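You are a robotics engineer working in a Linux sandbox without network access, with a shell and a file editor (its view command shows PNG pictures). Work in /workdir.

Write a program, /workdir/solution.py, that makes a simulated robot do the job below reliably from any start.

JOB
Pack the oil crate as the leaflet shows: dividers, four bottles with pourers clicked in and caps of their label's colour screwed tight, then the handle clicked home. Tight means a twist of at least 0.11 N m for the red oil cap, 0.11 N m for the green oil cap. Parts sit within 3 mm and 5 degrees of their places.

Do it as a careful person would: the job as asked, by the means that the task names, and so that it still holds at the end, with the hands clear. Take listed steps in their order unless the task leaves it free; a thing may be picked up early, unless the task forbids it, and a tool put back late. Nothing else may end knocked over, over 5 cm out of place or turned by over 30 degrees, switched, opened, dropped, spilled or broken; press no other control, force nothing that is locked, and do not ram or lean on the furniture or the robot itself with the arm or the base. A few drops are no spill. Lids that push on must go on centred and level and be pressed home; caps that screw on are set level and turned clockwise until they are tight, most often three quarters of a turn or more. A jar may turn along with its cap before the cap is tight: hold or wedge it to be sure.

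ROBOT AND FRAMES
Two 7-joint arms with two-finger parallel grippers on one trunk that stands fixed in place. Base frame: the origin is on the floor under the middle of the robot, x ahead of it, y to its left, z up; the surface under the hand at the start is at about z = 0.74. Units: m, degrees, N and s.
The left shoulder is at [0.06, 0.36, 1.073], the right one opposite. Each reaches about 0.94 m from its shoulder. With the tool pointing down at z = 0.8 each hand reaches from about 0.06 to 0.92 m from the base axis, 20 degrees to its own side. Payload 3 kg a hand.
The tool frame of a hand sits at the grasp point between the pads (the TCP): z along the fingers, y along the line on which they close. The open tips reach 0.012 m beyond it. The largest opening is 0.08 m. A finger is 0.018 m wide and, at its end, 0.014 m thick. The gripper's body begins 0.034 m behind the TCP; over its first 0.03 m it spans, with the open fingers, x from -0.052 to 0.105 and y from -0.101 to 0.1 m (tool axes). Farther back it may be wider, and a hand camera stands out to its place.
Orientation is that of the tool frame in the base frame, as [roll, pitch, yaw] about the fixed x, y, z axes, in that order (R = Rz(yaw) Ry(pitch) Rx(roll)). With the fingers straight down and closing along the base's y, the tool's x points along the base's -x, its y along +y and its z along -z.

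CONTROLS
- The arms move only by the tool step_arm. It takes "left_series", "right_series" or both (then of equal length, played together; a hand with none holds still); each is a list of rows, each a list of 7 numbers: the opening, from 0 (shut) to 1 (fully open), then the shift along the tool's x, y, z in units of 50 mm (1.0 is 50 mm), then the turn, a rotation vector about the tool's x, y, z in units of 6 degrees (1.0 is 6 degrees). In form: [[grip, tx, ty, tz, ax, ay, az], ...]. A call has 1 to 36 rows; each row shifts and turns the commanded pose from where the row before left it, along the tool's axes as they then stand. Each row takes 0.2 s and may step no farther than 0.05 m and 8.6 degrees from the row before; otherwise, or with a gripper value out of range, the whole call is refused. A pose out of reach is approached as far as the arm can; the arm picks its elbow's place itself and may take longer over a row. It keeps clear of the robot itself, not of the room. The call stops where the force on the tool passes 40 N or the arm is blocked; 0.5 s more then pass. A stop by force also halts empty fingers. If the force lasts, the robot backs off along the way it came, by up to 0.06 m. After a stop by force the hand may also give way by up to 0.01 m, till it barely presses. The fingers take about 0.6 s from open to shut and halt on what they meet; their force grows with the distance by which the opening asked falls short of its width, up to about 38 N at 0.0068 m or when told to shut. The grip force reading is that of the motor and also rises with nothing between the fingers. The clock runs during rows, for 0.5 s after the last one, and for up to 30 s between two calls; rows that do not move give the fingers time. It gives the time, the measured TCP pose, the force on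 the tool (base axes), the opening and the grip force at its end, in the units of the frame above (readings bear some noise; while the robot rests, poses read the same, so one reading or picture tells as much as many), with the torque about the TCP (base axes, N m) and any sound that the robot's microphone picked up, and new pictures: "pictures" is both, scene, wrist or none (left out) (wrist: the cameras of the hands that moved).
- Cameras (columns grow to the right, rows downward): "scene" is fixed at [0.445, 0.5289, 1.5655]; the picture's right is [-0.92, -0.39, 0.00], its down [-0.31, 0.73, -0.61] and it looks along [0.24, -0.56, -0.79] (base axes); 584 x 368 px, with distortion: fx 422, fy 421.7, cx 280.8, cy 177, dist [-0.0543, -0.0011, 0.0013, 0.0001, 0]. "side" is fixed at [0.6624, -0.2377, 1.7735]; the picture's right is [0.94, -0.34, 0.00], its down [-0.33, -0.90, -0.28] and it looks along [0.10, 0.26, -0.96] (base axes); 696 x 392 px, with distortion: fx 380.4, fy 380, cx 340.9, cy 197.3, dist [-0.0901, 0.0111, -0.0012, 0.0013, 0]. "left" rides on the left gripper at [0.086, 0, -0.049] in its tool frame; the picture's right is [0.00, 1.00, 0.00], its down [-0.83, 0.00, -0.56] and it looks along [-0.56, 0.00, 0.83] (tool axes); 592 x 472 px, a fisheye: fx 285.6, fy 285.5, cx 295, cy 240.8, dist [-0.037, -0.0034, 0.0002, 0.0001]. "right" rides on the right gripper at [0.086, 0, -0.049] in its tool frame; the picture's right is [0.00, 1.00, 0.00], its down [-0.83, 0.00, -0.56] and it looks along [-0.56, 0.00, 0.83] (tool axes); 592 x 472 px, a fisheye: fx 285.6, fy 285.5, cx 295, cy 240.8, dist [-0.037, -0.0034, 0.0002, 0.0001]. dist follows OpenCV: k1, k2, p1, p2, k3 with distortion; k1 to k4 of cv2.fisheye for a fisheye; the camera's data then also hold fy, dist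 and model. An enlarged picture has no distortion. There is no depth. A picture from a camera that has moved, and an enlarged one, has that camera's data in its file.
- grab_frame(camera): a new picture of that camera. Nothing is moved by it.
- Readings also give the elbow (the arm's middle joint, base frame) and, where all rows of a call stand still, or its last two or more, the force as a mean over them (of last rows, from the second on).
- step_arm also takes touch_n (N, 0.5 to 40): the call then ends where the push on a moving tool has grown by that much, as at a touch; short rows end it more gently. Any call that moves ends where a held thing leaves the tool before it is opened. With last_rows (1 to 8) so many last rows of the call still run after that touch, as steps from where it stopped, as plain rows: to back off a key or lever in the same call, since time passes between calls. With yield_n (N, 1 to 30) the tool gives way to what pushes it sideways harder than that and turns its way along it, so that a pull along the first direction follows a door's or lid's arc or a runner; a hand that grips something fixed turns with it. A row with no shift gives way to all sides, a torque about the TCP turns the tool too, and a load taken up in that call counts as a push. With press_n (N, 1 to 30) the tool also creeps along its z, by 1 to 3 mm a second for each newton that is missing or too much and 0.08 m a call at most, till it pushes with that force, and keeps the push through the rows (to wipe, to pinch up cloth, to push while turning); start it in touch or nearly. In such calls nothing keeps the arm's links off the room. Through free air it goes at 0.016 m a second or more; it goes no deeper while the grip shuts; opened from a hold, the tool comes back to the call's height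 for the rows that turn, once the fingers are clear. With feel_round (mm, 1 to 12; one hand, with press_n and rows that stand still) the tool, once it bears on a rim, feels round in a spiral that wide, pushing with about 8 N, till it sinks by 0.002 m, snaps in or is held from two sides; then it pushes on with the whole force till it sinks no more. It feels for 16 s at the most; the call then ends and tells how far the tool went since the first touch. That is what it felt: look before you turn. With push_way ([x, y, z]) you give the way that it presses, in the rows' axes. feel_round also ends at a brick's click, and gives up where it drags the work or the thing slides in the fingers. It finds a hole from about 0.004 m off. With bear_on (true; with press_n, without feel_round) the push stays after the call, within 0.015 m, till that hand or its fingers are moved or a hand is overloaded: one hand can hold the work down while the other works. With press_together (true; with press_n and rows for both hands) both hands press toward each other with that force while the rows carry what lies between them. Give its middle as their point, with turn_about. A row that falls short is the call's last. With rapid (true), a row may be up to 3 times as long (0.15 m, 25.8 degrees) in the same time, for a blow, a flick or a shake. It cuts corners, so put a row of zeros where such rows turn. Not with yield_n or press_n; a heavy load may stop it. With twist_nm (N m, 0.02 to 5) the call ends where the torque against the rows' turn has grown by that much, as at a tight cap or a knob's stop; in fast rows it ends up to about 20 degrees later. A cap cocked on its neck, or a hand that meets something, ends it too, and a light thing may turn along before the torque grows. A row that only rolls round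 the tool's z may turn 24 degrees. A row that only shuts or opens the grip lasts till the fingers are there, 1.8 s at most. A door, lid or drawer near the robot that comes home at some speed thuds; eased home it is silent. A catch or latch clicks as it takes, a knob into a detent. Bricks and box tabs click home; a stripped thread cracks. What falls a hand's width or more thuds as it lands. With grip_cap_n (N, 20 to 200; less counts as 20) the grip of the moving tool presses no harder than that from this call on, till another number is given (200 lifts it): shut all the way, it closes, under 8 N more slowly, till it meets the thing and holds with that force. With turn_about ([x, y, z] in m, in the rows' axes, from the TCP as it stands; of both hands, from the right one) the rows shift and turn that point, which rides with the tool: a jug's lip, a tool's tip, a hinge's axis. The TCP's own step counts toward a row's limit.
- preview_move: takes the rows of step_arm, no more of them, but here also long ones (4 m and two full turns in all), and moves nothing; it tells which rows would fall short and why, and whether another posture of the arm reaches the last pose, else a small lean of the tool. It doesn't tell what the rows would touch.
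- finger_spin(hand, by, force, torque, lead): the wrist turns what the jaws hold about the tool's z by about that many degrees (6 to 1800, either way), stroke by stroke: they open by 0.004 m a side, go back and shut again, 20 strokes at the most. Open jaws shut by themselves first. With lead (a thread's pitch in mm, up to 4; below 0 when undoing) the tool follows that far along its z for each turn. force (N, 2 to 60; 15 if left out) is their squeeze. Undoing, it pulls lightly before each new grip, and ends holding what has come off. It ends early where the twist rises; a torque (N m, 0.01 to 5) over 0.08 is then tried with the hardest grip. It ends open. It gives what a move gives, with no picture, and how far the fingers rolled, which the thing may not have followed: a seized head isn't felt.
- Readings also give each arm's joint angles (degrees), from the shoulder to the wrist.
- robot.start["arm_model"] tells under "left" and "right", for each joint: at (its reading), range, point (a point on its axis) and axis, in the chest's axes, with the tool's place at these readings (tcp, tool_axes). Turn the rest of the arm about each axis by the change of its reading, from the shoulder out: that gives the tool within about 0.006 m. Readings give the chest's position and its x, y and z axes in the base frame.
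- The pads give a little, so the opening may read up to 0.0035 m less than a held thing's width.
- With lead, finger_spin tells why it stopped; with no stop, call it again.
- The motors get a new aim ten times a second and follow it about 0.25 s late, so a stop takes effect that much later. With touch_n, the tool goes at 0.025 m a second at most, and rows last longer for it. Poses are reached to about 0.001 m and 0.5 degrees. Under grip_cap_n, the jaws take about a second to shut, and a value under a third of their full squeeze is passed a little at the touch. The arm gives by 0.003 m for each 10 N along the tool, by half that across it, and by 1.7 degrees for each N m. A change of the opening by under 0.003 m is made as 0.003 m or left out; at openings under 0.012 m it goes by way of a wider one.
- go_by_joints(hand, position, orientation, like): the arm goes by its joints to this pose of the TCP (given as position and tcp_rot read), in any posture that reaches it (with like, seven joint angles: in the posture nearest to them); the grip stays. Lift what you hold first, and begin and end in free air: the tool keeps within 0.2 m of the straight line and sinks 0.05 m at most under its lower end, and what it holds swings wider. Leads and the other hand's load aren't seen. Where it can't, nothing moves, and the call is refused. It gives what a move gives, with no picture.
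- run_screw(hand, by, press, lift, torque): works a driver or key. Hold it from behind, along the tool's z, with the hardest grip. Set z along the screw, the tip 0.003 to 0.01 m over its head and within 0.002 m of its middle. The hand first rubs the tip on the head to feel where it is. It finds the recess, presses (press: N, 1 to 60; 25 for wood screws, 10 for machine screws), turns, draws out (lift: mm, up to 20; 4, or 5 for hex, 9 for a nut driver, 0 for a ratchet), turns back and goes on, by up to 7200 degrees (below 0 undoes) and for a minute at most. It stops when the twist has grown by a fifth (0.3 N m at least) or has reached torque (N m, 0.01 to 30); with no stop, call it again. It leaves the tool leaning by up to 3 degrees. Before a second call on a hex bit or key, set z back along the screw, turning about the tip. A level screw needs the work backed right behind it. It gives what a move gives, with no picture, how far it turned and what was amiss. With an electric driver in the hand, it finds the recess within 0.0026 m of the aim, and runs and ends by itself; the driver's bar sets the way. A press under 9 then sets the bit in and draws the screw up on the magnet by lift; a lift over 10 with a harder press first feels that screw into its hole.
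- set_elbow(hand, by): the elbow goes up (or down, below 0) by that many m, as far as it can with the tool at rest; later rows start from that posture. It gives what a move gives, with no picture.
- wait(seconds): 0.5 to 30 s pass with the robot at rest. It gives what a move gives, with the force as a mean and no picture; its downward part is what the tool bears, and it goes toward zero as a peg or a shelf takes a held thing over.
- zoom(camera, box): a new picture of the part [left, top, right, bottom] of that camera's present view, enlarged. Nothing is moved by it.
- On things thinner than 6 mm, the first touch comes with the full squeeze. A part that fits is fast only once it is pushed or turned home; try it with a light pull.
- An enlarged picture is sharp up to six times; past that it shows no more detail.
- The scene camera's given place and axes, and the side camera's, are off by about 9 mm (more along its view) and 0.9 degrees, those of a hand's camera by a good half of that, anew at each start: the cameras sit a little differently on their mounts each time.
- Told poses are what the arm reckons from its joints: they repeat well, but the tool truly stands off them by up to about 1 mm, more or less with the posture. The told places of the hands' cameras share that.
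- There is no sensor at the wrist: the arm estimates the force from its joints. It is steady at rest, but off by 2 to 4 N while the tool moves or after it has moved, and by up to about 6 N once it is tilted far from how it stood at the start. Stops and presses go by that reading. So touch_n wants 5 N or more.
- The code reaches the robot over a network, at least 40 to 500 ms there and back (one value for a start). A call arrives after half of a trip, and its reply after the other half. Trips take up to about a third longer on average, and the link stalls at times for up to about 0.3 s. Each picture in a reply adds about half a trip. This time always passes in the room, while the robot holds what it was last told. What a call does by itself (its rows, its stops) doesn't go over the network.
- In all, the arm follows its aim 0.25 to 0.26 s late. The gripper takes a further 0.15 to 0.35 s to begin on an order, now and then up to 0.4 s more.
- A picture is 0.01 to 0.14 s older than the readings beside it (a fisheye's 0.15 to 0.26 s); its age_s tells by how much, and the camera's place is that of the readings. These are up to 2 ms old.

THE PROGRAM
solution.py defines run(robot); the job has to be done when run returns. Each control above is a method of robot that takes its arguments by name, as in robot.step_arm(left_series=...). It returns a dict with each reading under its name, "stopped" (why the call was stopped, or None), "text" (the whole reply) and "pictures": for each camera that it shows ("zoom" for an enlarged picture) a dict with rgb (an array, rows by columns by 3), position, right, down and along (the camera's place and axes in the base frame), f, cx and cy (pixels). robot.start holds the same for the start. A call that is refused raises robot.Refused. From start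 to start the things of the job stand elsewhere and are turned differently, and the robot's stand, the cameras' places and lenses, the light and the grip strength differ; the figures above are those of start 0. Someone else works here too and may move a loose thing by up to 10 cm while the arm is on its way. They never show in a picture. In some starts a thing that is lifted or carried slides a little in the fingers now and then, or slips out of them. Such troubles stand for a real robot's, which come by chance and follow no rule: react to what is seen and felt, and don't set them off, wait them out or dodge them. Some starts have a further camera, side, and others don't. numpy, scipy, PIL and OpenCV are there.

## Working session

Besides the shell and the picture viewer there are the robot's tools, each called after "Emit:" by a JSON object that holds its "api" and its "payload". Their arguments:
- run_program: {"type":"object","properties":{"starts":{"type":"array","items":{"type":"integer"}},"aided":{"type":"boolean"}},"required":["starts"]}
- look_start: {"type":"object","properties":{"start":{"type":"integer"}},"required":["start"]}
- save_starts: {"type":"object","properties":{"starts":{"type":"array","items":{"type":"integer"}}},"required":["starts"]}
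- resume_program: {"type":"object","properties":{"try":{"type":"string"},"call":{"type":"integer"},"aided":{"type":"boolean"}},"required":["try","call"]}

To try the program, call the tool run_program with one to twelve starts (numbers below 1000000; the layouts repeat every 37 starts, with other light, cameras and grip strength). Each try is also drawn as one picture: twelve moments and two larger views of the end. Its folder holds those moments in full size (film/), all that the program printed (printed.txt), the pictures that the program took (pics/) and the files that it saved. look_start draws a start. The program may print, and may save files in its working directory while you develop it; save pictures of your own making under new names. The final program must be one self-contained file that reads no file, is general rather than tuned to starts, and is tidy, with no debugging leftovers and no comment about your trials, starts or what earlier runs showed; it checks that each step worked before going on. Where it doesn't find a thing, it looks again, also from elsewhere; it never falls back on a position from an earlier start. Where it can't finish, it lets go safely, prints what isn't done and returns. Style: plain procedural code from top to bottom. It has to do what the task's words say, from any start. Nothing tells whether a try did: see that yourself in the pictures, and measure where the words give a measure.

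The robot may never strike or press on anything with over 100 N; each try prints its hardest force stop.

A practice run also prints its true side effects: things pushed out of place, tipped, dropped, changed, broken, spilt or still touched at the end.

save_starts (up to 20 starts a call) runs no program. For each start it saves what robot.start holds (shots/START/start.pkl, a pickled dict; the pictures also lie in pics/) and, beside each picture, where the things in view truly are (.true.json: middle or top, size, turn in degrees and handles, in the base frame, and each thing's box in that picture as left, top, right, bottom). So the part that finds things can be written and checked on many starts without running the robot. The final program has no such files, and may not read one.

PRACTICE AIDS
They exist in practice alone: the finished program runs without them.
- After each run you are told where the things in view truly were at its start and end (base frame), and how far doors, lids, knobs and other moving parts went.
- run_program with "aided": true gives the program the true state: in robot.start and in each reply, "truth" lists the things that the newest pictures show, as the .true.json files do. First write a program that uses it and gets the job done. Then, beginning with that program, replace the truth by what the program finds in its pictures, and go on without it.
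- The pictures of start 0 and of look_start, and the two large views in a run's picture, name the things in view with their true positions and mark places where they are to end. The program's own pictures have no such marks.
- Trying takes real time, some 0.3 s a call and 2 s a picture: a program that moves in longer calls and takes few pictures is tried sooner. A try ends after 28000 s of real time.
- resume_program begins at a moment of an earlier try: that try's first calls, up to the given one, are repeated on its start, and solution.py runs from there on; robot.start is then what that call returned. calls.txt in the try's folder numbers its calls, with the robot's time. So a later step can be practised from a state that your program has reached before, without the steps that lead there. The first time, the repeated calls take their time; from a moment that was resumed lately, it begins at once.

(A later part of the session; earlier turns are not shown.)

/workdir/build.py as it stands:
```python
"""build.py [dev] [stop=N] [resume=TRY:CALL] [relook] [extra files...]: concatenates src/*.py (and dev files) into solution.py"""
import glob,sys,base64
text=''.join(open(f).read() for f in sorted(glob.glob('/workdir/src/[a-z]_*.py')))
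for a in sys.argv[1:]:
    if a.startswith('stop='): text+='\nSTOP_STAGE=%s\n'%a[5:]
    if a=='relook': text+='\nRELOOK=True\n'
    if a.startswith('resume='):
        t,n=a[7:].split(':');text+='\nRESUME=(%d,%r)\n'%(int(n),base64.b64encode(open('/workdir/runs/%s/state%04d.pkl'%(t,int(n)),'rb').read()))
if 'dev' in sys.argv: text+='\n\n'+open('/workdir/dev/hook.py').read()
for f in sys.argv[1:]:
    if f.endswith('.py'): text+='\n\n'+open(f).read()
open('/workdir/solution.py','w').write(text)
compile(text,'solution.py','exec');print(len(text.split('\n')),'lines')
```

Emit:
{"api": "run_program", "payload": {"starts": [254,255,256,257,258,259,260,261,262,263,264,265], "aided": true}}

```text
start 254: the program ran to its end; ended at 1100 s after 386 calls; force stops 0; side effects: none; picture: runs/080_start254/film.png
truly, at the start (base frame, m): oil gift crate middle [0.687, 0.012, 0.773], turned 173.0 degrees; slotted divider middle [0.695, 0.285, 0.773], turned -90.0 degrees; slotted divider middle [0.74, 0.285, 0.773], turned -90.0 degrees; sesame oil bottle middle [0.638, 0.33, 0.809], turned 178.0 degrees; sesame oil bottle middle [0.519, -0.031, 0.804], turned 43.0 degrees; perilla oil bottle middle [0.62, 0.235, 0.809], turned -90.0 degrees; perilla oil bottle middle [0.662, -0.168, 0.809], turned -13.0 degrees; oil pourer middle [0.588, 0.431, 0.751], turned -16.0 degrees; red oil cap middle [0.493, 0.285, 0.76], turned -149.0 degrees; oil pourer middle [0.523, -0.253, 0.756], turned -171.0 degrees; red oil cap middle [0.52, -0.14, 0.76], turned -90.0 degrees; oil pourer middle [0.565, 0.209, 0.756], turned 105.0 degrees; green oil cap middle [0.52, 0.37, 0.76], turned -90.0 degrees; oil pourer middle [0.563, -0.248, 0.756], turned -16.0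 degrees; green oil cap middle [0.535, -0.329, 0.76], turned 136.0 degrees; crate handle middle [0.73, -0.225, 0.825], turned -90.0 degrees
truly, at the end (base frame, m): oil gift crate middle [0.691, 0.008, 0.773], turned 174.0 degrees; slotted divider middle [0.69, 0.008, 0.776], turned -6.0 degrees; slotted divider middle [0.69, 0.008, 0.776], turned -96.0 degrees; sesame oil bottle middle [0.713, -0.022, 0.812], turned 173.0 degrees; sesame oil bottle middle [0.661, -0.016, 0.812], turned -6.0 degrees; perilla oil bottle middle [0.667, 0.038, 0.812], turned 174.0 degrees; perilla oil bottle middle [0.719, 0.032, 0.812], turned -6.0 degrees; red oil cap middle [0.713, -0.022, 0.879], turned -111.0 degrees; red oil cap middle [0.661, -0.016, 0.879], turned -111.0 degrees; green oil cap middle [0.667, 0.038, 0.879], turned -94.0 degrees; green oil cap middle [0.719, 0.032, 0.879], turned 84.0 degrees; crate handle middle [0.691, 0.008, 0.856], turned 174.0 degrees; divider tray middle [0.625, 0.285, 0.748], turned -90.0 degrees; handle tray middle [0.625, -0.225, 0.752], turned -90.0 degrees
Trouble: the fingers didn't close well on the pourer.
The crate is packed.
VERDICT 17 []

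start 255: the program ran to its end; ended at 995 s after 353 calls; force stops 0; side effects: none; picture: runs/080_start255/film.png
truly, at the start (base frame, m): oil gift crate middle [0.637, -0.005, 0.773], turned 89.0 degrees; slotted divider middle [0.698, 0.291, 0.773], turned -92.0 degrees; slotted divider middle [0.743, 0.289, 0.773], turned -92.0 degrees; sesame oil bottle middle [0.646, 0.344, 0.809], turned 145.0 degrees; sesame oil bottle middle [0.62, -0.275, 0.809], turned -90.0 degrees; perilla oil bottle middle [0.619, 0.206, 0.809], turned 157.0 degrees; perilla oil bottle middle [0.596, -0.164, 0.809], turned 35.0 degrees; oil pourer middle [0.49, 0.138, 0.751], turned -166.0 degrees; red oil cap middle [0.504, 0.198, 0.76], turned 159.0 degrees; oil pourer middle [0.565, -0.281, 0.756], turned -60.0 degrees; red oil cap middle [0.52, -0.14, 0.76], turned -90.0 degrees; oil pourer middle [0.498, 0.257, 0.756], turned -165.0 degrees; green oil cap middle [0.548, 0.403, 0.76], turned -105.0 degrees; oil pourer middle [0.538, -0.189, 0.756], turned 6.0 degrees; green oil cap middle [0.498, -0.372, 0.755], turned 146.0 degrees; crate handle middle [0.73, -0.225, 0.825], turned -90.0 degrees
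truly, at the end (base frame, m): oil gift crate middle [0.642, -0.009, 0.773], turned 88.0 degrees; slotted divider middle [0.642, -0.008, 0.776], turned -92.0 degrees; slotted divider middle [0.642, -0.009, 0.776], turned -2.0 degrees; sesame oil bottle middle [0.615, -0.034, 0.812], turned 88.0 degrees; sesame oil bottle middle [0.615, 0.019, 0.812], turned -92.0 degrees; perilla oil bottle middle [0.668, -0.036, 0.812], turned 90.0 degrees; perilla oil bottle middle [0.67, 0.017, 0.812], turned 88.0 degrees; red oil cap middle [0.615, 0.019, 0.879], turned 157.0 degrees; red oil cap middle [0.615, -0.034, 0.879], turned -123.0 degrees; green oil cap middle [0.67, 0.017, 0.879], turned -152.0 degrees; green oil cap middle [0.668, -0.036, 0.879], turned 102.0 degrees; crate handle middle [0.642, -0.009, 0.856], turned -92.0 degrees; divider tray middle [0.628, 0.294, 0.748], turned -92.0 degrees; handle tray middle [0.625, -0.225, 0.752], turned -90.0 degrees
The crate is packed.
VERDICT 18 []

start 256: the program ran to its end; ended at 1095 s after 390 calls; force stops 0; side effects: none; picture: runs/080_start256/film.png
truly, at the start (base frame, m): oil gift crate middle [0.772, -0.06, 0.773], turned 128.0 degrees; slotted divider middle [0.797, 0.202, 0.773], turned -89.0 degrees; slotted divider middle [0.842, 0.203, 0.773], turned -89.0 degrees; sesame oil bottle middle [0.724, 0.277, 0.809], turned -133.0 degrees; sesame oil bottle middle [0.705, -0.366, 0.809], turned 152.0 degrees; perilla oil bottle middle [0.69, 0.158, 0.809], turned -83.0 degrees; perilla oil bottle middle [0.747, -0.272, 0.809], turned 29.0 degrees; oil pourer middle [0.664, 0.306, 0.756], turned -105.0 degrees; red oil cap middle [0.628, 0.127, 0.76], turned 126.0 degrees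; oil pourer middle [0.627, -0.308, 0.756], turned -33.0 degrees; red oil cap middle [0.623, -0.146, 0.755], turned -62.0 degrees; oil pourer middle [0.553, 0.116, 0.751], turned 64.0 degrees; green oil cap middle [0.605, 0.261, 0.76], turned -6.0 degrees; oil pourer middle [0.672, -0.289, 0.756], turned 0.0 degrees; green oil cap middle [0.553, -0.386, 0.755], turned 89.0 degrees; crate handle middle [0.83, -0.325, 0.825], turned -90.0 degrees
truly, at the end (base frame, m): oil gift crate middle [0.68, -0.029, 0.773], turned 126.0 degrees; slotted divider middle [0.68, -0.029, 0.776], turned -54.0 degrees; slotted divider middle [0.68, -0.029, 0.776], turned -144.0 degrees; sesame oil bottle middle [0.673, -0.067, 0.812], turned 126.0 degrees; sesame oil bottle middle [0.643, -0.022, 0.812], turned 127.0 degrees; perilla oil bottle middle [0.686, 0.007, 0.812], turned -54.0 degrees; perilla oil bottle middle [0.717, -0.035, 0.812], turned 127.0 degrees; red oil cap middle [0.673, -0.067, 0.879], turned 72.0 degrees; red oil cap middle [0.643, -0.022, 0.879], turned -70.0 degrees; green oil cap middle [0.686, 0.007, 0.879], turned -17.0 degrees; green oil cap middle [0.717, -0.035, 0.879], turned 80.0 degrees; crate handle middle [0.68, -0.029, 0.856], turned -54.0 degrees
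Trouble: the green bottle slipped out of the right hand.
The crate is packed.
VERDICT 15 []

start 257: the program ran to its end; ended at 1097 s after 415 calls; force stops 0; side effects: none; picture: runs/080_start257/film.png
truly, at the start (base frame, m): oil gift crate middle [0.781, -0.12, 0.773], turned 62.0 degrees; slotted divider middle [0.845, 0.135, 0.773], turned -90.0 degrees; slotted divider middle [0.89, 0.134, 0.773], turned -90.0 degrees; sesame oil bottle middle [0.756, 0.233, 0.809], turned 104.0 degrees; sesame oil bottle middle [0.743, -0.41, 0.809], turned 70.0 degrees; perilla oil bottle middle [0.757, 0.065, 0.809], turned 37.0 degrees; perilla oil bottle middle [0.751, -0.288, 0.809], turned 50.0 degrees; oil pourer middle [0.727, 0.15, 0.756], turned 9.0 degrees; red oil cap middle [0.663, 0.037, 0.76], turned -112.0 degrees; oil pourer middle [0.663, -0.413, 0.756], turned -27.0 degrees; red oil cap middle [0.66, -0.297, 0.76], turned 157.0 degrees; oil pourer middle [0.663, 0.115, 0.756], turned -96.0 degrees; green oil cap middle [0.67, 0.22, 0.76], turned -90.0 degrees; oil pourer middle [0.662, -0.205, 0.751], turned -39.0 degrees; green oil cap middle [0.711, -0.472, 0.76], turned -107.0 degrees; crate handle middle [0.88, -0.375, 0.825], turned -90.0 degrees
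truly, at the end (base frame, m): oil gift crate middle [0.646, -0.077, 0.773], turned 90.0 degrees; slotted divider middle [0.647, -0.077, 0.776], turned -90.0 degrees; slotted divider middle [0.647, -0.077, 0.776], turned 0.0 degrees; sesame oil bottle middle [0.62, -0.051, 0.812], turned 90.0 degrees; sesame oil bottle middle [0.62, -0.104, 0.812], turned 91.0 degrees; perilla oil bottle middle [0.673, -0.105, 0.812], turned 90.0 degrees; perilla oil bottle middle [0.673, -0.05, 0.812], turned 91.0 degrees; red oil cap middle [0.62, -0.104, 0.879], turned -141.0 degrees; red oil cap middle [0.62, -0.051, 0.879], turned 158.0 degrees; green oil cap middle [0.673, -0.05, 0.879], turned -89.0 degrees; green oil cap middle [0.673, -0.105, 0.879], turned -151.0 degrees; crate handle middle [0.646, -0.077, 0.856], turned -90.0 degrees
Trouble: the red bottle slipped out of the left hand.
The crate is packed.
VERDICT 15 []

start 258: the program ran to its end; ended at 1141 s after 436 calls; force stops 0; side effects: none; picture: runs/080_start258/film.png
truly, at the start (base frame, m): oil gift crate middle [0.784, -0.089, 0.773], turned 122.0 degrees; slotted divider middle [0.795, 0.185, 0.773], turned -90.0 degrees; slotted divider middle [0.84, 0.185, 0.773], turned -90.0 degrees; sesame oil bottle middle [0.727, 0.259, 0.809], turned -94.0 degrees; sesame oil bottle middle [0.739, -0.37, 0.809], turned -76.0 degrees; perilla oil bottle middle [0.69, 0.129, 0.809], turned -130.0 degrees; perilla oil bottle middle [0.731, -0.249, 0.809], turned -42.0 degrees; oil pourer middle [0.587, 0.228, 0.756], turned 113.0 degrees; red oil cap middle [0.633, 0.196, 0.76], turned 167.0 degrees; oil pourer middle [0.634, -0.381, 0.756], turned -86.0 degrees; red oil cap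 middle [0.619, -0.134, 0.755], turned 152.0 degrees; oil pourer middle [0.555, 0.173, 0.751], turned -35.0 degrees; green oil cap middle [0.688, 0.337, 0.755], turned 150.0 degrees; oil pourer middle [0.646, -0.285, 0.756], turned 165.0 degrees; green oil cap middle [0.569, -0.278, 0.76], turned 49.0 degrees; crate handle middle [0.811, -0.34, 0.825], turned -86.0 degrees
truly, at the end (base frame, m): oil gift crate middle [0.669, -0.053, 0.773], turned 136.0 degrees; slotted divider middle [0.669, -0.053, 0.776], turned -44.0 degrees; slotted divider middle [0.669, -0.053, 0.776], turned -134.0 degrees; sesame oil bottle middle [0.632, -0.053, 0.812], turned -44.0 degrees; sesame oil bottle middle [0.671, -0.09, 0.812], turned -43.0 degrees; perilla oil bottle middle [0.669, -0.015, 0.812], turned 136.0 degrees; perilla oil bottle middle [0.707, -0.053, 0.812], turned -44.0 degrees; red oil cap middle [0.632, -0.053, 0.879], turned -163.0 degrees; red oil cap middle [0.671, -0.09, 0.879], turned -116.0 degrees; green oil cap middle [0.707, -0.053, 0.879], turned 149.0 degrees; green oil cap middle [0.669, -0.015, 0.879], turned 118.0 degrees; crate handle middle [0.669, -0.053, 0.856], turned -43.0 degrees; handle tray middle [0.706, -0.347, 0.752], turned -86.0 degrees
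Trouble: the green bottle slipped out of the left hand.
Trouble: the green cap isn't where it was.
The crate is packed.
VERDICT 15 []

start 259: the program ran to its end; ended at 1028 s after 406 calls; force stops 0; side effects: none; picture: runs/080_start259/film.png
truly, at the start (base frame, m): oil gift crate middle [0.769, 0.006, 0.773], turned 13.0 degrees; slotted divider middle [0.845, 0.235, 0.773], turned -90.0 degrees; slotted divider middle [0.89, 0.235, 0.773], turned -90.0 degrees; sesame oil bottle middle [0.794, 0.297, 0.809], turned -57.0 degrees; sesame oil bottle middle [0.782, -0.293, 0.809], turned -61.0 degrees; perilla oil bottle middle [0.796, 0.209, 0.809], turned 26.0 degrees; perilla oil bottle middle [0.768, -0.216, 0.809], turned -88.0 degrees; oil pourer middle [0.697, 0.311, 0.756], turned 63.0 degrees; red oil cap middle [0.731, 0.143, 0.76], turned -2.0 degrees; oil pourer middle [0.669, -0.283, 0.756], turned 30.0 degrees; red oil cap middle [0.687, -0.188, 0.76], turned 29.0 degrees; oil pourer middle [0.606, 0.212, 0.751], turned 109.0 degrees; green oil cap middle [0.647, 0.305, 0.76], turned -5.0 degrees; oil pourer middle [0.698, -0.24, 0.756], turned -88.0 degrees; green oil cap middle [0.695, -0.347, 0.76], turned 168.0 degrees; crate handle middle [0.879, -0.263, 0.825], turned -88.0 degrees
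truly, at the end (base frame, m): oil gift crate middle [0.695, 0.005, 0.773], turned 15.0 degrees; slotted divider middle [0.695, 0.005, 0.776], turned -164.0 degrees; sesame oil bottle middle [0.662, 0.023, 0.812], turned 15.0 degrees; sesame oil bottle middle [0.714, 0.038, 0.812], turned 16.0 degrees; perilla oil bottle middle [0.727, -0.012, 0.812], turned 15.0 degrees; perilla oil bottle middle [0.676, -0.027, 0.812], turned -165.0 degrees; red oil cap middle [0.714, 0.038, 0.879], turned -31.0 degrees; red oil cap middle [0.662, 0.023, 0.879], turned 15.0 degrees; green oil cap middle [0.727, -0.012, 0.879], turned -35.0 degrees; green oil cap middle [0.676, -0.027, 0.879], turned 161.0 degrees; crate handle middle [0.695, 0.005, 0.856], turned -165.0 degrees
The crate is packed.
VERDICT 16 ['green bottle [-1. -3.  0.] y0 t0', 'green cap [-1. -3.  0.] y0 t0', 'pourer [-1. -3.  0.] y0 t0']

start 260: the program ran to its end; ended at 1076 s after 419 calls; force stops 0; side effects: none; picture: runs/080_start260/film.png
truly, at the start (base frame, m): oil gift crate middle [0.775, -0.036, 0.773], turned 8.0 degrees; slotted divider middle [0.845, 0.235, 0.773], turned -90.0 degrees; slotted divider middle [0.89, 0.235, 0.773], turned -90.0 degrees; sesame oil bottle middle [0.791, 0.284, 0.809], turned -55.0 degrees; sesame oil bottle middle [0.806, -0.286, 0.809], turned 61.0 degrees; perilla oil bottle middle [0.792, 0.179, 0.809], turned 33.0 degrees; perilla oil bottle middle [0.801, -0.182, 0.809], turned 46.0 degrees; oil pourer middle [0.7, 0.263, 0.756], turned -90.0 degrees; red oil cap middle [0.654, 0.2, 0.76], turned 135.0 degrees; oil pourer middle [0.695, -0.287, 0.756], turned -89.0 degrees; red oil cap middle [0.663, -0.175, 0.76],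 turned -89.0 degrees; oil pourer middle [0.719, 0.182, 0.756], turned -169.0 degrees; green oil cap middle [0.603, 0.269, 0.755], turned -14.0 degrees; oil pourer middle [0.694, -0.231, 0.756], turned -89.0 degrees; green oil cap middle [0.811, -0.42, 0.755], turned 86.0 degrees; crate handle middle [0.875, -0.254, 0.825], turned -89.0 degrees
truly, at the end (base frame, m): oil gift crate middle [0.695, -0.003, 0.773], turned 10.0 degrees; slotted divider middle [0.695, -0.003, 0.776], turned 10.0 degrees; slotted divider middle [0.695, -0.003, 0.776], turned -80.0 degrees; sesame oil bottle middle [0.665, 0.018, 0.812], turned 10.0 degrees; sesame oil bottle middle [0.717, 0.028, 0.812], turned -170.0 degrees; perilla oil bottle middle [0.725, -0.026, 0.812], turned 10.0 degrees; perilla oil bottle middle [0.674, -0.033, 0.812], turned -169.0 degrees; red oil cap middle [0.717, 0.028, 0.879], turned 99.0 degrees; red oil cap middle [0.665, 0.018, 0.879], turned -123.0 degrees; green oil cap middle [0.725, -0.026, 0.879], turned -50.0 degrees; green oil cap middle [0.674, -0.033, 0.879], turned 51.0 degrees; crate handle middle [0.695, -0.003, 0.856], turned -170.0 degrees
The crate is packed.
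VERDICT 15 []

start 261: the program ran to its end; ended at 984 s after 397 calls; force stops 0; side effects: none; picture: runs/080_start261/film.png
truly, at the start (base frame, m): oil gift crate middle [0.705, -0.045, 0.773], turned -74.0 degrees; slotted divider middle [0.795, 0.218, 0.773], turned -87.0 degrees; slotted divider middle [0.84, 0.22, 0.773], turned -87.0 degrees; sesame oil bottle middle [0.726, 0.226, 0.809], turned -109.0 degrees; sesame oil bottle middle [0.755, -0.36, 0.809], turned -39.0 degrees; perilla oil bottle middle [0.7, 0.143, 0.809], turned 128.0 degrees; perilla oil bottle middle [0.744, -0.24, 0.809], turned -90.0 degrees; oil pourer middle [0.584, 0.316, 0.756], turned 117.0 degrees; red oil cap middle [0.625, 0.123, 0.76], turned -87.0 degrees; oil pourer middle [0.687, -0.376, 0.756], turned 102.0 degrees; red oil cap middle [0.66, -0.245, 0.76], turned -128.0 degrees; oil pourer middle [0.604, 0.187, 0.756], turned -63.0 degrees; green oil cap middle [0.65, 0.29, 0.76], turned -167.0 degrees; oil pourer middle [0.648, -0.39, 0.756], turned 174.0 degrees; green oil cap middle [0.678, -0.472, 0.755], turned -168.0 degrees; crate handle middle [0.83, -0.325, 0.825], turned -90.0 degrees
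truly, at the end (base frame, m): oil gift crate middle [0.691, -0.016, 0.773], turned -73.0 degrees; sesame oil bottle middle [0.674, -0.049, 0.812], turned -73.0 degrees; sesame oil bottle middle [0.659, 0.003, 0.812], turned -74.0 degrees; perilla oil bottle middle [0.71, 0.018, 0.812], turned 107.0 degrees; perilla oil bottle middle [0.725, -0.034, 0.812], turned -74.0 degrees; red oil cap middle [0.674, -0.049, 0.879], turned -174.0 degrees; red oil cap middle [0.659, 0.003, 0.879], turned -143.0 degrees; green oil cap middle [0.725, -0.034, 0.879], turned 165.0 degrees; green oil cap middle [0.71, 0.018, 0.879], turned 167.0 degrees; crate handle middle [0.691, -0.016, 0.856], turned -73.0 degrees
The crate is packed.
VERDICT 15 []

start 262: the program ran to its end; ended at 1200 s after 392 calls; force stops 0; side effects: none; picture: runs/080_start262/film.png
truly, at the start (base frame, m): oil gift crate middle [0.579, -0.15, 0.773], turned 176.0 degrees; slotted divider middle [0.698, 0.113, 0.773], turned -91.0 degrees; slotted divider middle [0.743, 0.112, 0.773], turned -91.0 degrees; sesame oil bottle middle [0.624, 0.164, 0.809], turned -91.0 degrees; sesame oil bottle middle [0.62, -0.425, 0.809], turned -90.0 degrees; perilla oil bottle middle [0.641, 0.075, 0.809], turned 124.0 degrees; perilla oil bottle middle [0.587, -0.308, 0.809], turned -49.0 degrees; oil pourer middle [0.524, 0.168, 0.756], turned -14.0 degrees; red oil cap middle [0.456, 0.113, 0.755], turned 100.0 degrees; oil pourer middle [0.587, -0.374, 0.756], turned -10.0 degrees; red oil cap middle [0.515, -0.321, 0.76], turned 82.0 degrees; oil pourer middle [0.454, 0.04, 0.751], turned 80.0 degrees; green oil cap middle [0.61, 0.282, 0.755], turned -60.0 degrees; oil pourer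 middle [0.527, -0.39, 0.756], turned 35.0 degrees; green oil cap middle [0.552, -0.462, 0.76], turned -169.0 degrees; crate handle middle [0.73, -0.375, 0.825], turned -90.0 degrees
truly, at the end (base frame, m): oil gift crate middle [0.583, -0.148, 0.773], turned 178.0 degrees; slotted divider middle [0.584, -0.148, 0.776], turned -2.0 degrees; slotted divider middle [0.583, -0.148, 0.776], turned -92.0 degrees; sesame oil bottle middle [0.559, -0.12, 0.812], turned 177.0 degrees; sesame oil bottle middle [0.611, -0.122, 0.812], turned -2.0 degrees; perilla oil bottle middle [0.608, -0.177, 0.812], turned 178.0 degrees; perilla oil bottle middle [0.556, -0.173, 0.812], turned -2.0 degrees; red oil cap middle [0.559, -0.12, 0.879], turned 52.0 degrees; red oil cap middle [0.611, -0.122, 0.879], turned 137.0 degrees; green oil cap middle [0.556, -0.173, 0.879], turned -48.0 degrees; green oil cap middle [0.608, -0.177, 0.879], turned 165.0 degrees; crate handle middle [0.583, -0.148, 0.856], turned 177.0 degrees; handle tray middle [0.625, -0.375, 0.752], turned -90.0 degrees
Trouble: the fingers didn't close well on the pourer.
The crate is packed.
VERDICT 15 []

start 263: the program ran to its end; ended at 972 s after 363 calls; force stops 0; side effects: none; picture: runs/080_start263/film.png
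truly, at the start (base frame, m): oil gift crate middle [0.633, 0.044, 0.773], turned 124.0 degrees; slotted divider middle [0.695, 0.285, 0.773], turned -90.0 degrees; slotted divider middle [0.74, 0.285, 0.773], turned -90.0 degrees; sesame oil bottle middle [0.646, 0.31, 0.809], turned 94.0 degrees; sesame oil bottle middle [0.603, -0.271, 0.809], turned -91.0 degrees; perilla oil bottle middle [0.588, 0.21, 0.809], turned -28.0 degrees; perilla oil bottle middle [0.618, -0.14, 0.809], turned 92.0 degrees; oil pourer middle [0.539, 0.432, 0.751], turned -157.0 degrees; red oil cap middle [0.516, 0.223, 0.76], turned -102.0 degrees; oil pourer middle [0.533, -0.247, 0.756], turned -91.0 degrees; red oil cap middle [0.511, -0.177, 0.76], turned -134.0 degrees; oil pourer middle [0.452, 0.236, 0.751], turned 53.0 degrees; green oil cap middle [0.505, 0.33, 0.76], turned 169.0 degrees; oil pourer middle [0.564, -0.181, 0.756], turned 153.0 degrees; green oil cap middle [0.472, -0.363, 0.755], turned -43.0 degrees; crate handle middle [0.714, -0.224, 0.825], turned -91.0 degrees
truly, at the end (base frame, m): oil gift crate middle [0.639, 0.041, 0.773], turned 123.0 degrees; sesame oil bottle middle [0.602, 0.048, 0.812], turned 123.0 degrees; sesame oil bottle middle [0.631, 0.005, 0.812], turned -57.0 degrees; perilla oil bottle middle [0.677, 0.033, 0.812], turned -56.0 degrees; perilla oil bottle middle [0.648, 0.078, 0.812], turned 123.0 degrees; red oil cap middle [0.602, 0.048, 0.879], turned -113.0 degrees; red oil cap middle [0.631, 0.005, 0.879], turned -86.0 degrees; green oil cap middle [0.648, 0.078, 0.879], turned 72.0 degrees; green oil cap middle [0.677, 0.033, 0.879], turned -40.0 degrees; crate handle middle [0.639, 0.041, 0.856], turned -57.0 degrees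; divider tray middle [0.627, 0.285, 0.748], turned -90.0 degrees; handle tray middle [0.609, -0.221, 0.752], turned -92.0 degrees
The crate is packed.
VERDICT 18 []

start 264: the program ran to its end; ended at 944 s after 368 calls; force stops 0; side effects: none; picture: runs/080_start264/film.png
truly, at the start (base frame, m): oil gift crate middle [0.642, 0.004, 0.773], turned 103.0 degrees; slotted divider middle [0.695, 0.285, 0.773], turned -90.0 degrees; slotted divider middle [0.74, 0.285, 0.773], turned -90.0 degrees; sesame oil bottle middle [0.625, 0.319, 0.809], turned 6.0 degrees; sesame oil bottle middle [0.627, -0.287, 0.809], turned 3.0 degrees; perilla oil bottle middle [0.62, 0.194, 0.809], turned 68.0 degrees; perilla oil bottle middle [0.654, -0.205, 0.809], turned 116.0 degrees; oil pourer middle [0.562, 0.344, 0.756], turned -45.0 degrees; red oil cap middle [0.537, 0.214, 0.76], turned -124.0 degrees; oil pourer middle [0.55, -0.253, 0.756], turned -90.0 degrees; red oil cap middle [0.52, -0.14, 0.76], turned -90.0 degrees; oil pourer middle [0.447, 0.242, 0.751], turned -63.0 degrees; green oil cap middle [0.496, 0.303, 0.76], turned 27.0 degrees; oil pourer middle [0.582, -0.184, 0.756], turned 25.0 degrees; green oil cap middle [0.492, -0.252, 0.76], turned -33.0 degrees; crate handle middle [0.73, -0.225, 0.825], turned -90.0 degrees
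truly, at the end (base frame, m): oil gift crate middle [0.643, 0.005, 0.773], turned 107.0 degrees; slotted divider middle [0.643, 0.005, 0.776], turned -73.0 degrees; slotted divider middle [0.644, 0.005, 0.776], turned -163.0 degrees; sesame oil bottle middle [0.626, -0.028, 0.812], turned -72.0 degrees; sesame oil bottle middle [0.61, 0.024, 0.812], turned 107.0 degrees; perilla oil bottle middle [0.66, 0.037, 0.812], turned 107.0 degrees; perilla oil bottle middle [0.676, -0.013, 0.812], turned 107.0 degrees; red oil cap middle [0.61, 0.024, 0.879], turned -107.0 degrees; red oil cap middle [0.626, -0.028, 0.879], turned -69.0 degrees; green oil cap middle [0.676, -0.013, 0.879], turned 88.0 degrees; green oil cap middle [0.66, 0.037, 0.879], turned -59.0 degrees; crate handle middle [0.643, 0.005, 0.856], turned -72.0 degrees; divider tray middle [0.625, 0.285, 0.748], turned -90.0 degrees; handle tray middle [0.625, -0.225, 0.752], turned -90.0 degrees
The crate is packed.
VERDICT 18 []

start 265: the program ran to its end; ended at 1339 s after 489 calls; force stops 0; side effects: none; picture: runs/080_start265/film.png
truly, at the start (base frame, m): oil gift crate middle [0.732, -0.173, 0.773], turned 56.0 degrees; slotted divider middle [0.795, 0.085, 0.773], turned -90.0 degrees; slotted divider middle [0.84, 0.085, 0.773], turned -90.0 degrees; sesame oil bottle middle [0.745, 0.148, 0.809], turned 28.0 degrees; sesame oil bottle middle [0.738, -0.484, 0.809], turned -169.0 degrees; perilla oil bottle middle [0.688, 0.012, 0.809], turned -120.0 degrees; perilla oil bottle middle [0.733, -0.368, 0.809], turned 162.0 degrees; oil pourer middle [0.621, 0.137, 0.756], turned 25.0 degrees; red oil cap middle [0.601, 0.053, 0.76], turned -144.0 degrees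; oil pourer middle [0.729, -0.427, 0.756], turned 178.0 degrees; red oil cap middle [0.649, -0.358, 0.76], turned -6.0 degrees; oil pourer middle [0.537, -0.022, 0.75], turned -138.0 degrees; green oil cap middle [0.595, 0.192, 0.76], turned -128.0 degrees; oil pourer middle [0.662, -0.451, 0.756], turned 132.0 degrees; green oil cap middle [0.559, -0.336, 0.755], turned 142.0 degrees; crate handle middle [0.833, -0.436, 0.825], turned -92.0 degrees
truly, at the end (base frame, m): oil gift crate middle [0.607, -0.129, 0.773], turned 13.0 degrees; slotted divider middle [0.607, -0.129, 0.776], turned -167.0 degrees; slotted divider middle [0.607, -0.129, 0.776], turned -77.0 degrees; sesame oil bottle middle [0.627, -0.098, 0.812], turned 13.0 degrees; sesame oil bottle middle [0.575, -0.108, 0.812], turned -167.0 degrees; perilla oil bottle middle [0.588, -0.161, 0.812], turned -167.0 degrees; perilla oil bottle middle [0.639, -0.149, 0.812], turned -167.0 degrees; red oil cap middle [0.627, -0.098, 0.879], turned -163.0 degrees; red oil cap middle [0.575, -0.108, 0.879], turned -23.0 degrees; green oil cap middle [0.588, -0.161, 0.879], turned -130.0 degrees; green oil cap middle [0.639, -0.149, 0.879], turned -155.0 degrees; crate handle middle [0.607, -0.129, 0.856], turned -167.0 degrees; handle tray middle [0.728, -0.433, 0.752], turned -92.0 degrees
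Trouble: the crate slipped out of the right hand.
The crate is packed.
VERDICT 16 []
```

```bash
cd /workdir && export OMP_NUM_THREADS=1 OPENBLAS_NUM_THREADS=1 && python build.py && wc -l solution.py && awk 'length>120' solution.py | head && python /tmp/unused.py; python -m py_compile solution.py && echo ok; grep -n "open(\|log\.txt\|truth\|pickle\|np.load\|imread\|imwrite" solution.py | head -20
```

```text
2442 lines
2441 solution.py
unused globals ['run']
dups set()
unused imports set()
move unused set() undefined {'stride', 'pictures'} shadows set()
ok
895:    A big part that fits a usual rest only fairly may in truth have fallen, so the better fit decides.
1760:    """Looks whether a divider in truth hangs with one end on the crate's rim; if so, it counts as loose there."""
```

```bash
cd /workdir && cat tools/tol.py; ls runs | tail -14
```

```text
"""lines: start | crate x y yaw | div1 | div2 | red red green green (x y yaw) | handle; prints worst misses"""
import sys,numpy as np
for line in sys.stdin:
    if not line.strip(): continue
    v=line.replace('|',' ').split();s=v[0];p=np.array(v[1:],float).reshape(-1,3);c=p[0];a=np.radians(c[2])
    R=np.array([[np.cos(a),np.sin(a)],[-np.sin(a),np.cos(a)]]);loc=(p[1:,:2]-c[:2])@R.T;dy=p[1:,2]-c[2]
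    b=loc[2:6];want=np.sign(b)*.02725
    sides=np.sign(b[:,1]);ok=sides[0]==sides[1]==-sides[2]==-sides[3] and len({tuple(x) for x in np.sign(b)})==4
    pos=max(np.linalg.norm(b-want,axis=1).max(),np.linalg.norm(loc[[0,1,6]],axis=1).max())
    ang=abs((dy-[0,90,0,0,0,0,0]+90)%180-90).max()
    print(s,'cells ok' if ok else 'CELLS WRONG','worst %.1f mm %.0f deg'%(pos*1000,ang))
079_start252
079_start253
080_start254
080_start255
080_start256
080_start257
080_start258
080_start259
080_start260
080_start261
080_start262
080_start263
080_start264
080_start265
```

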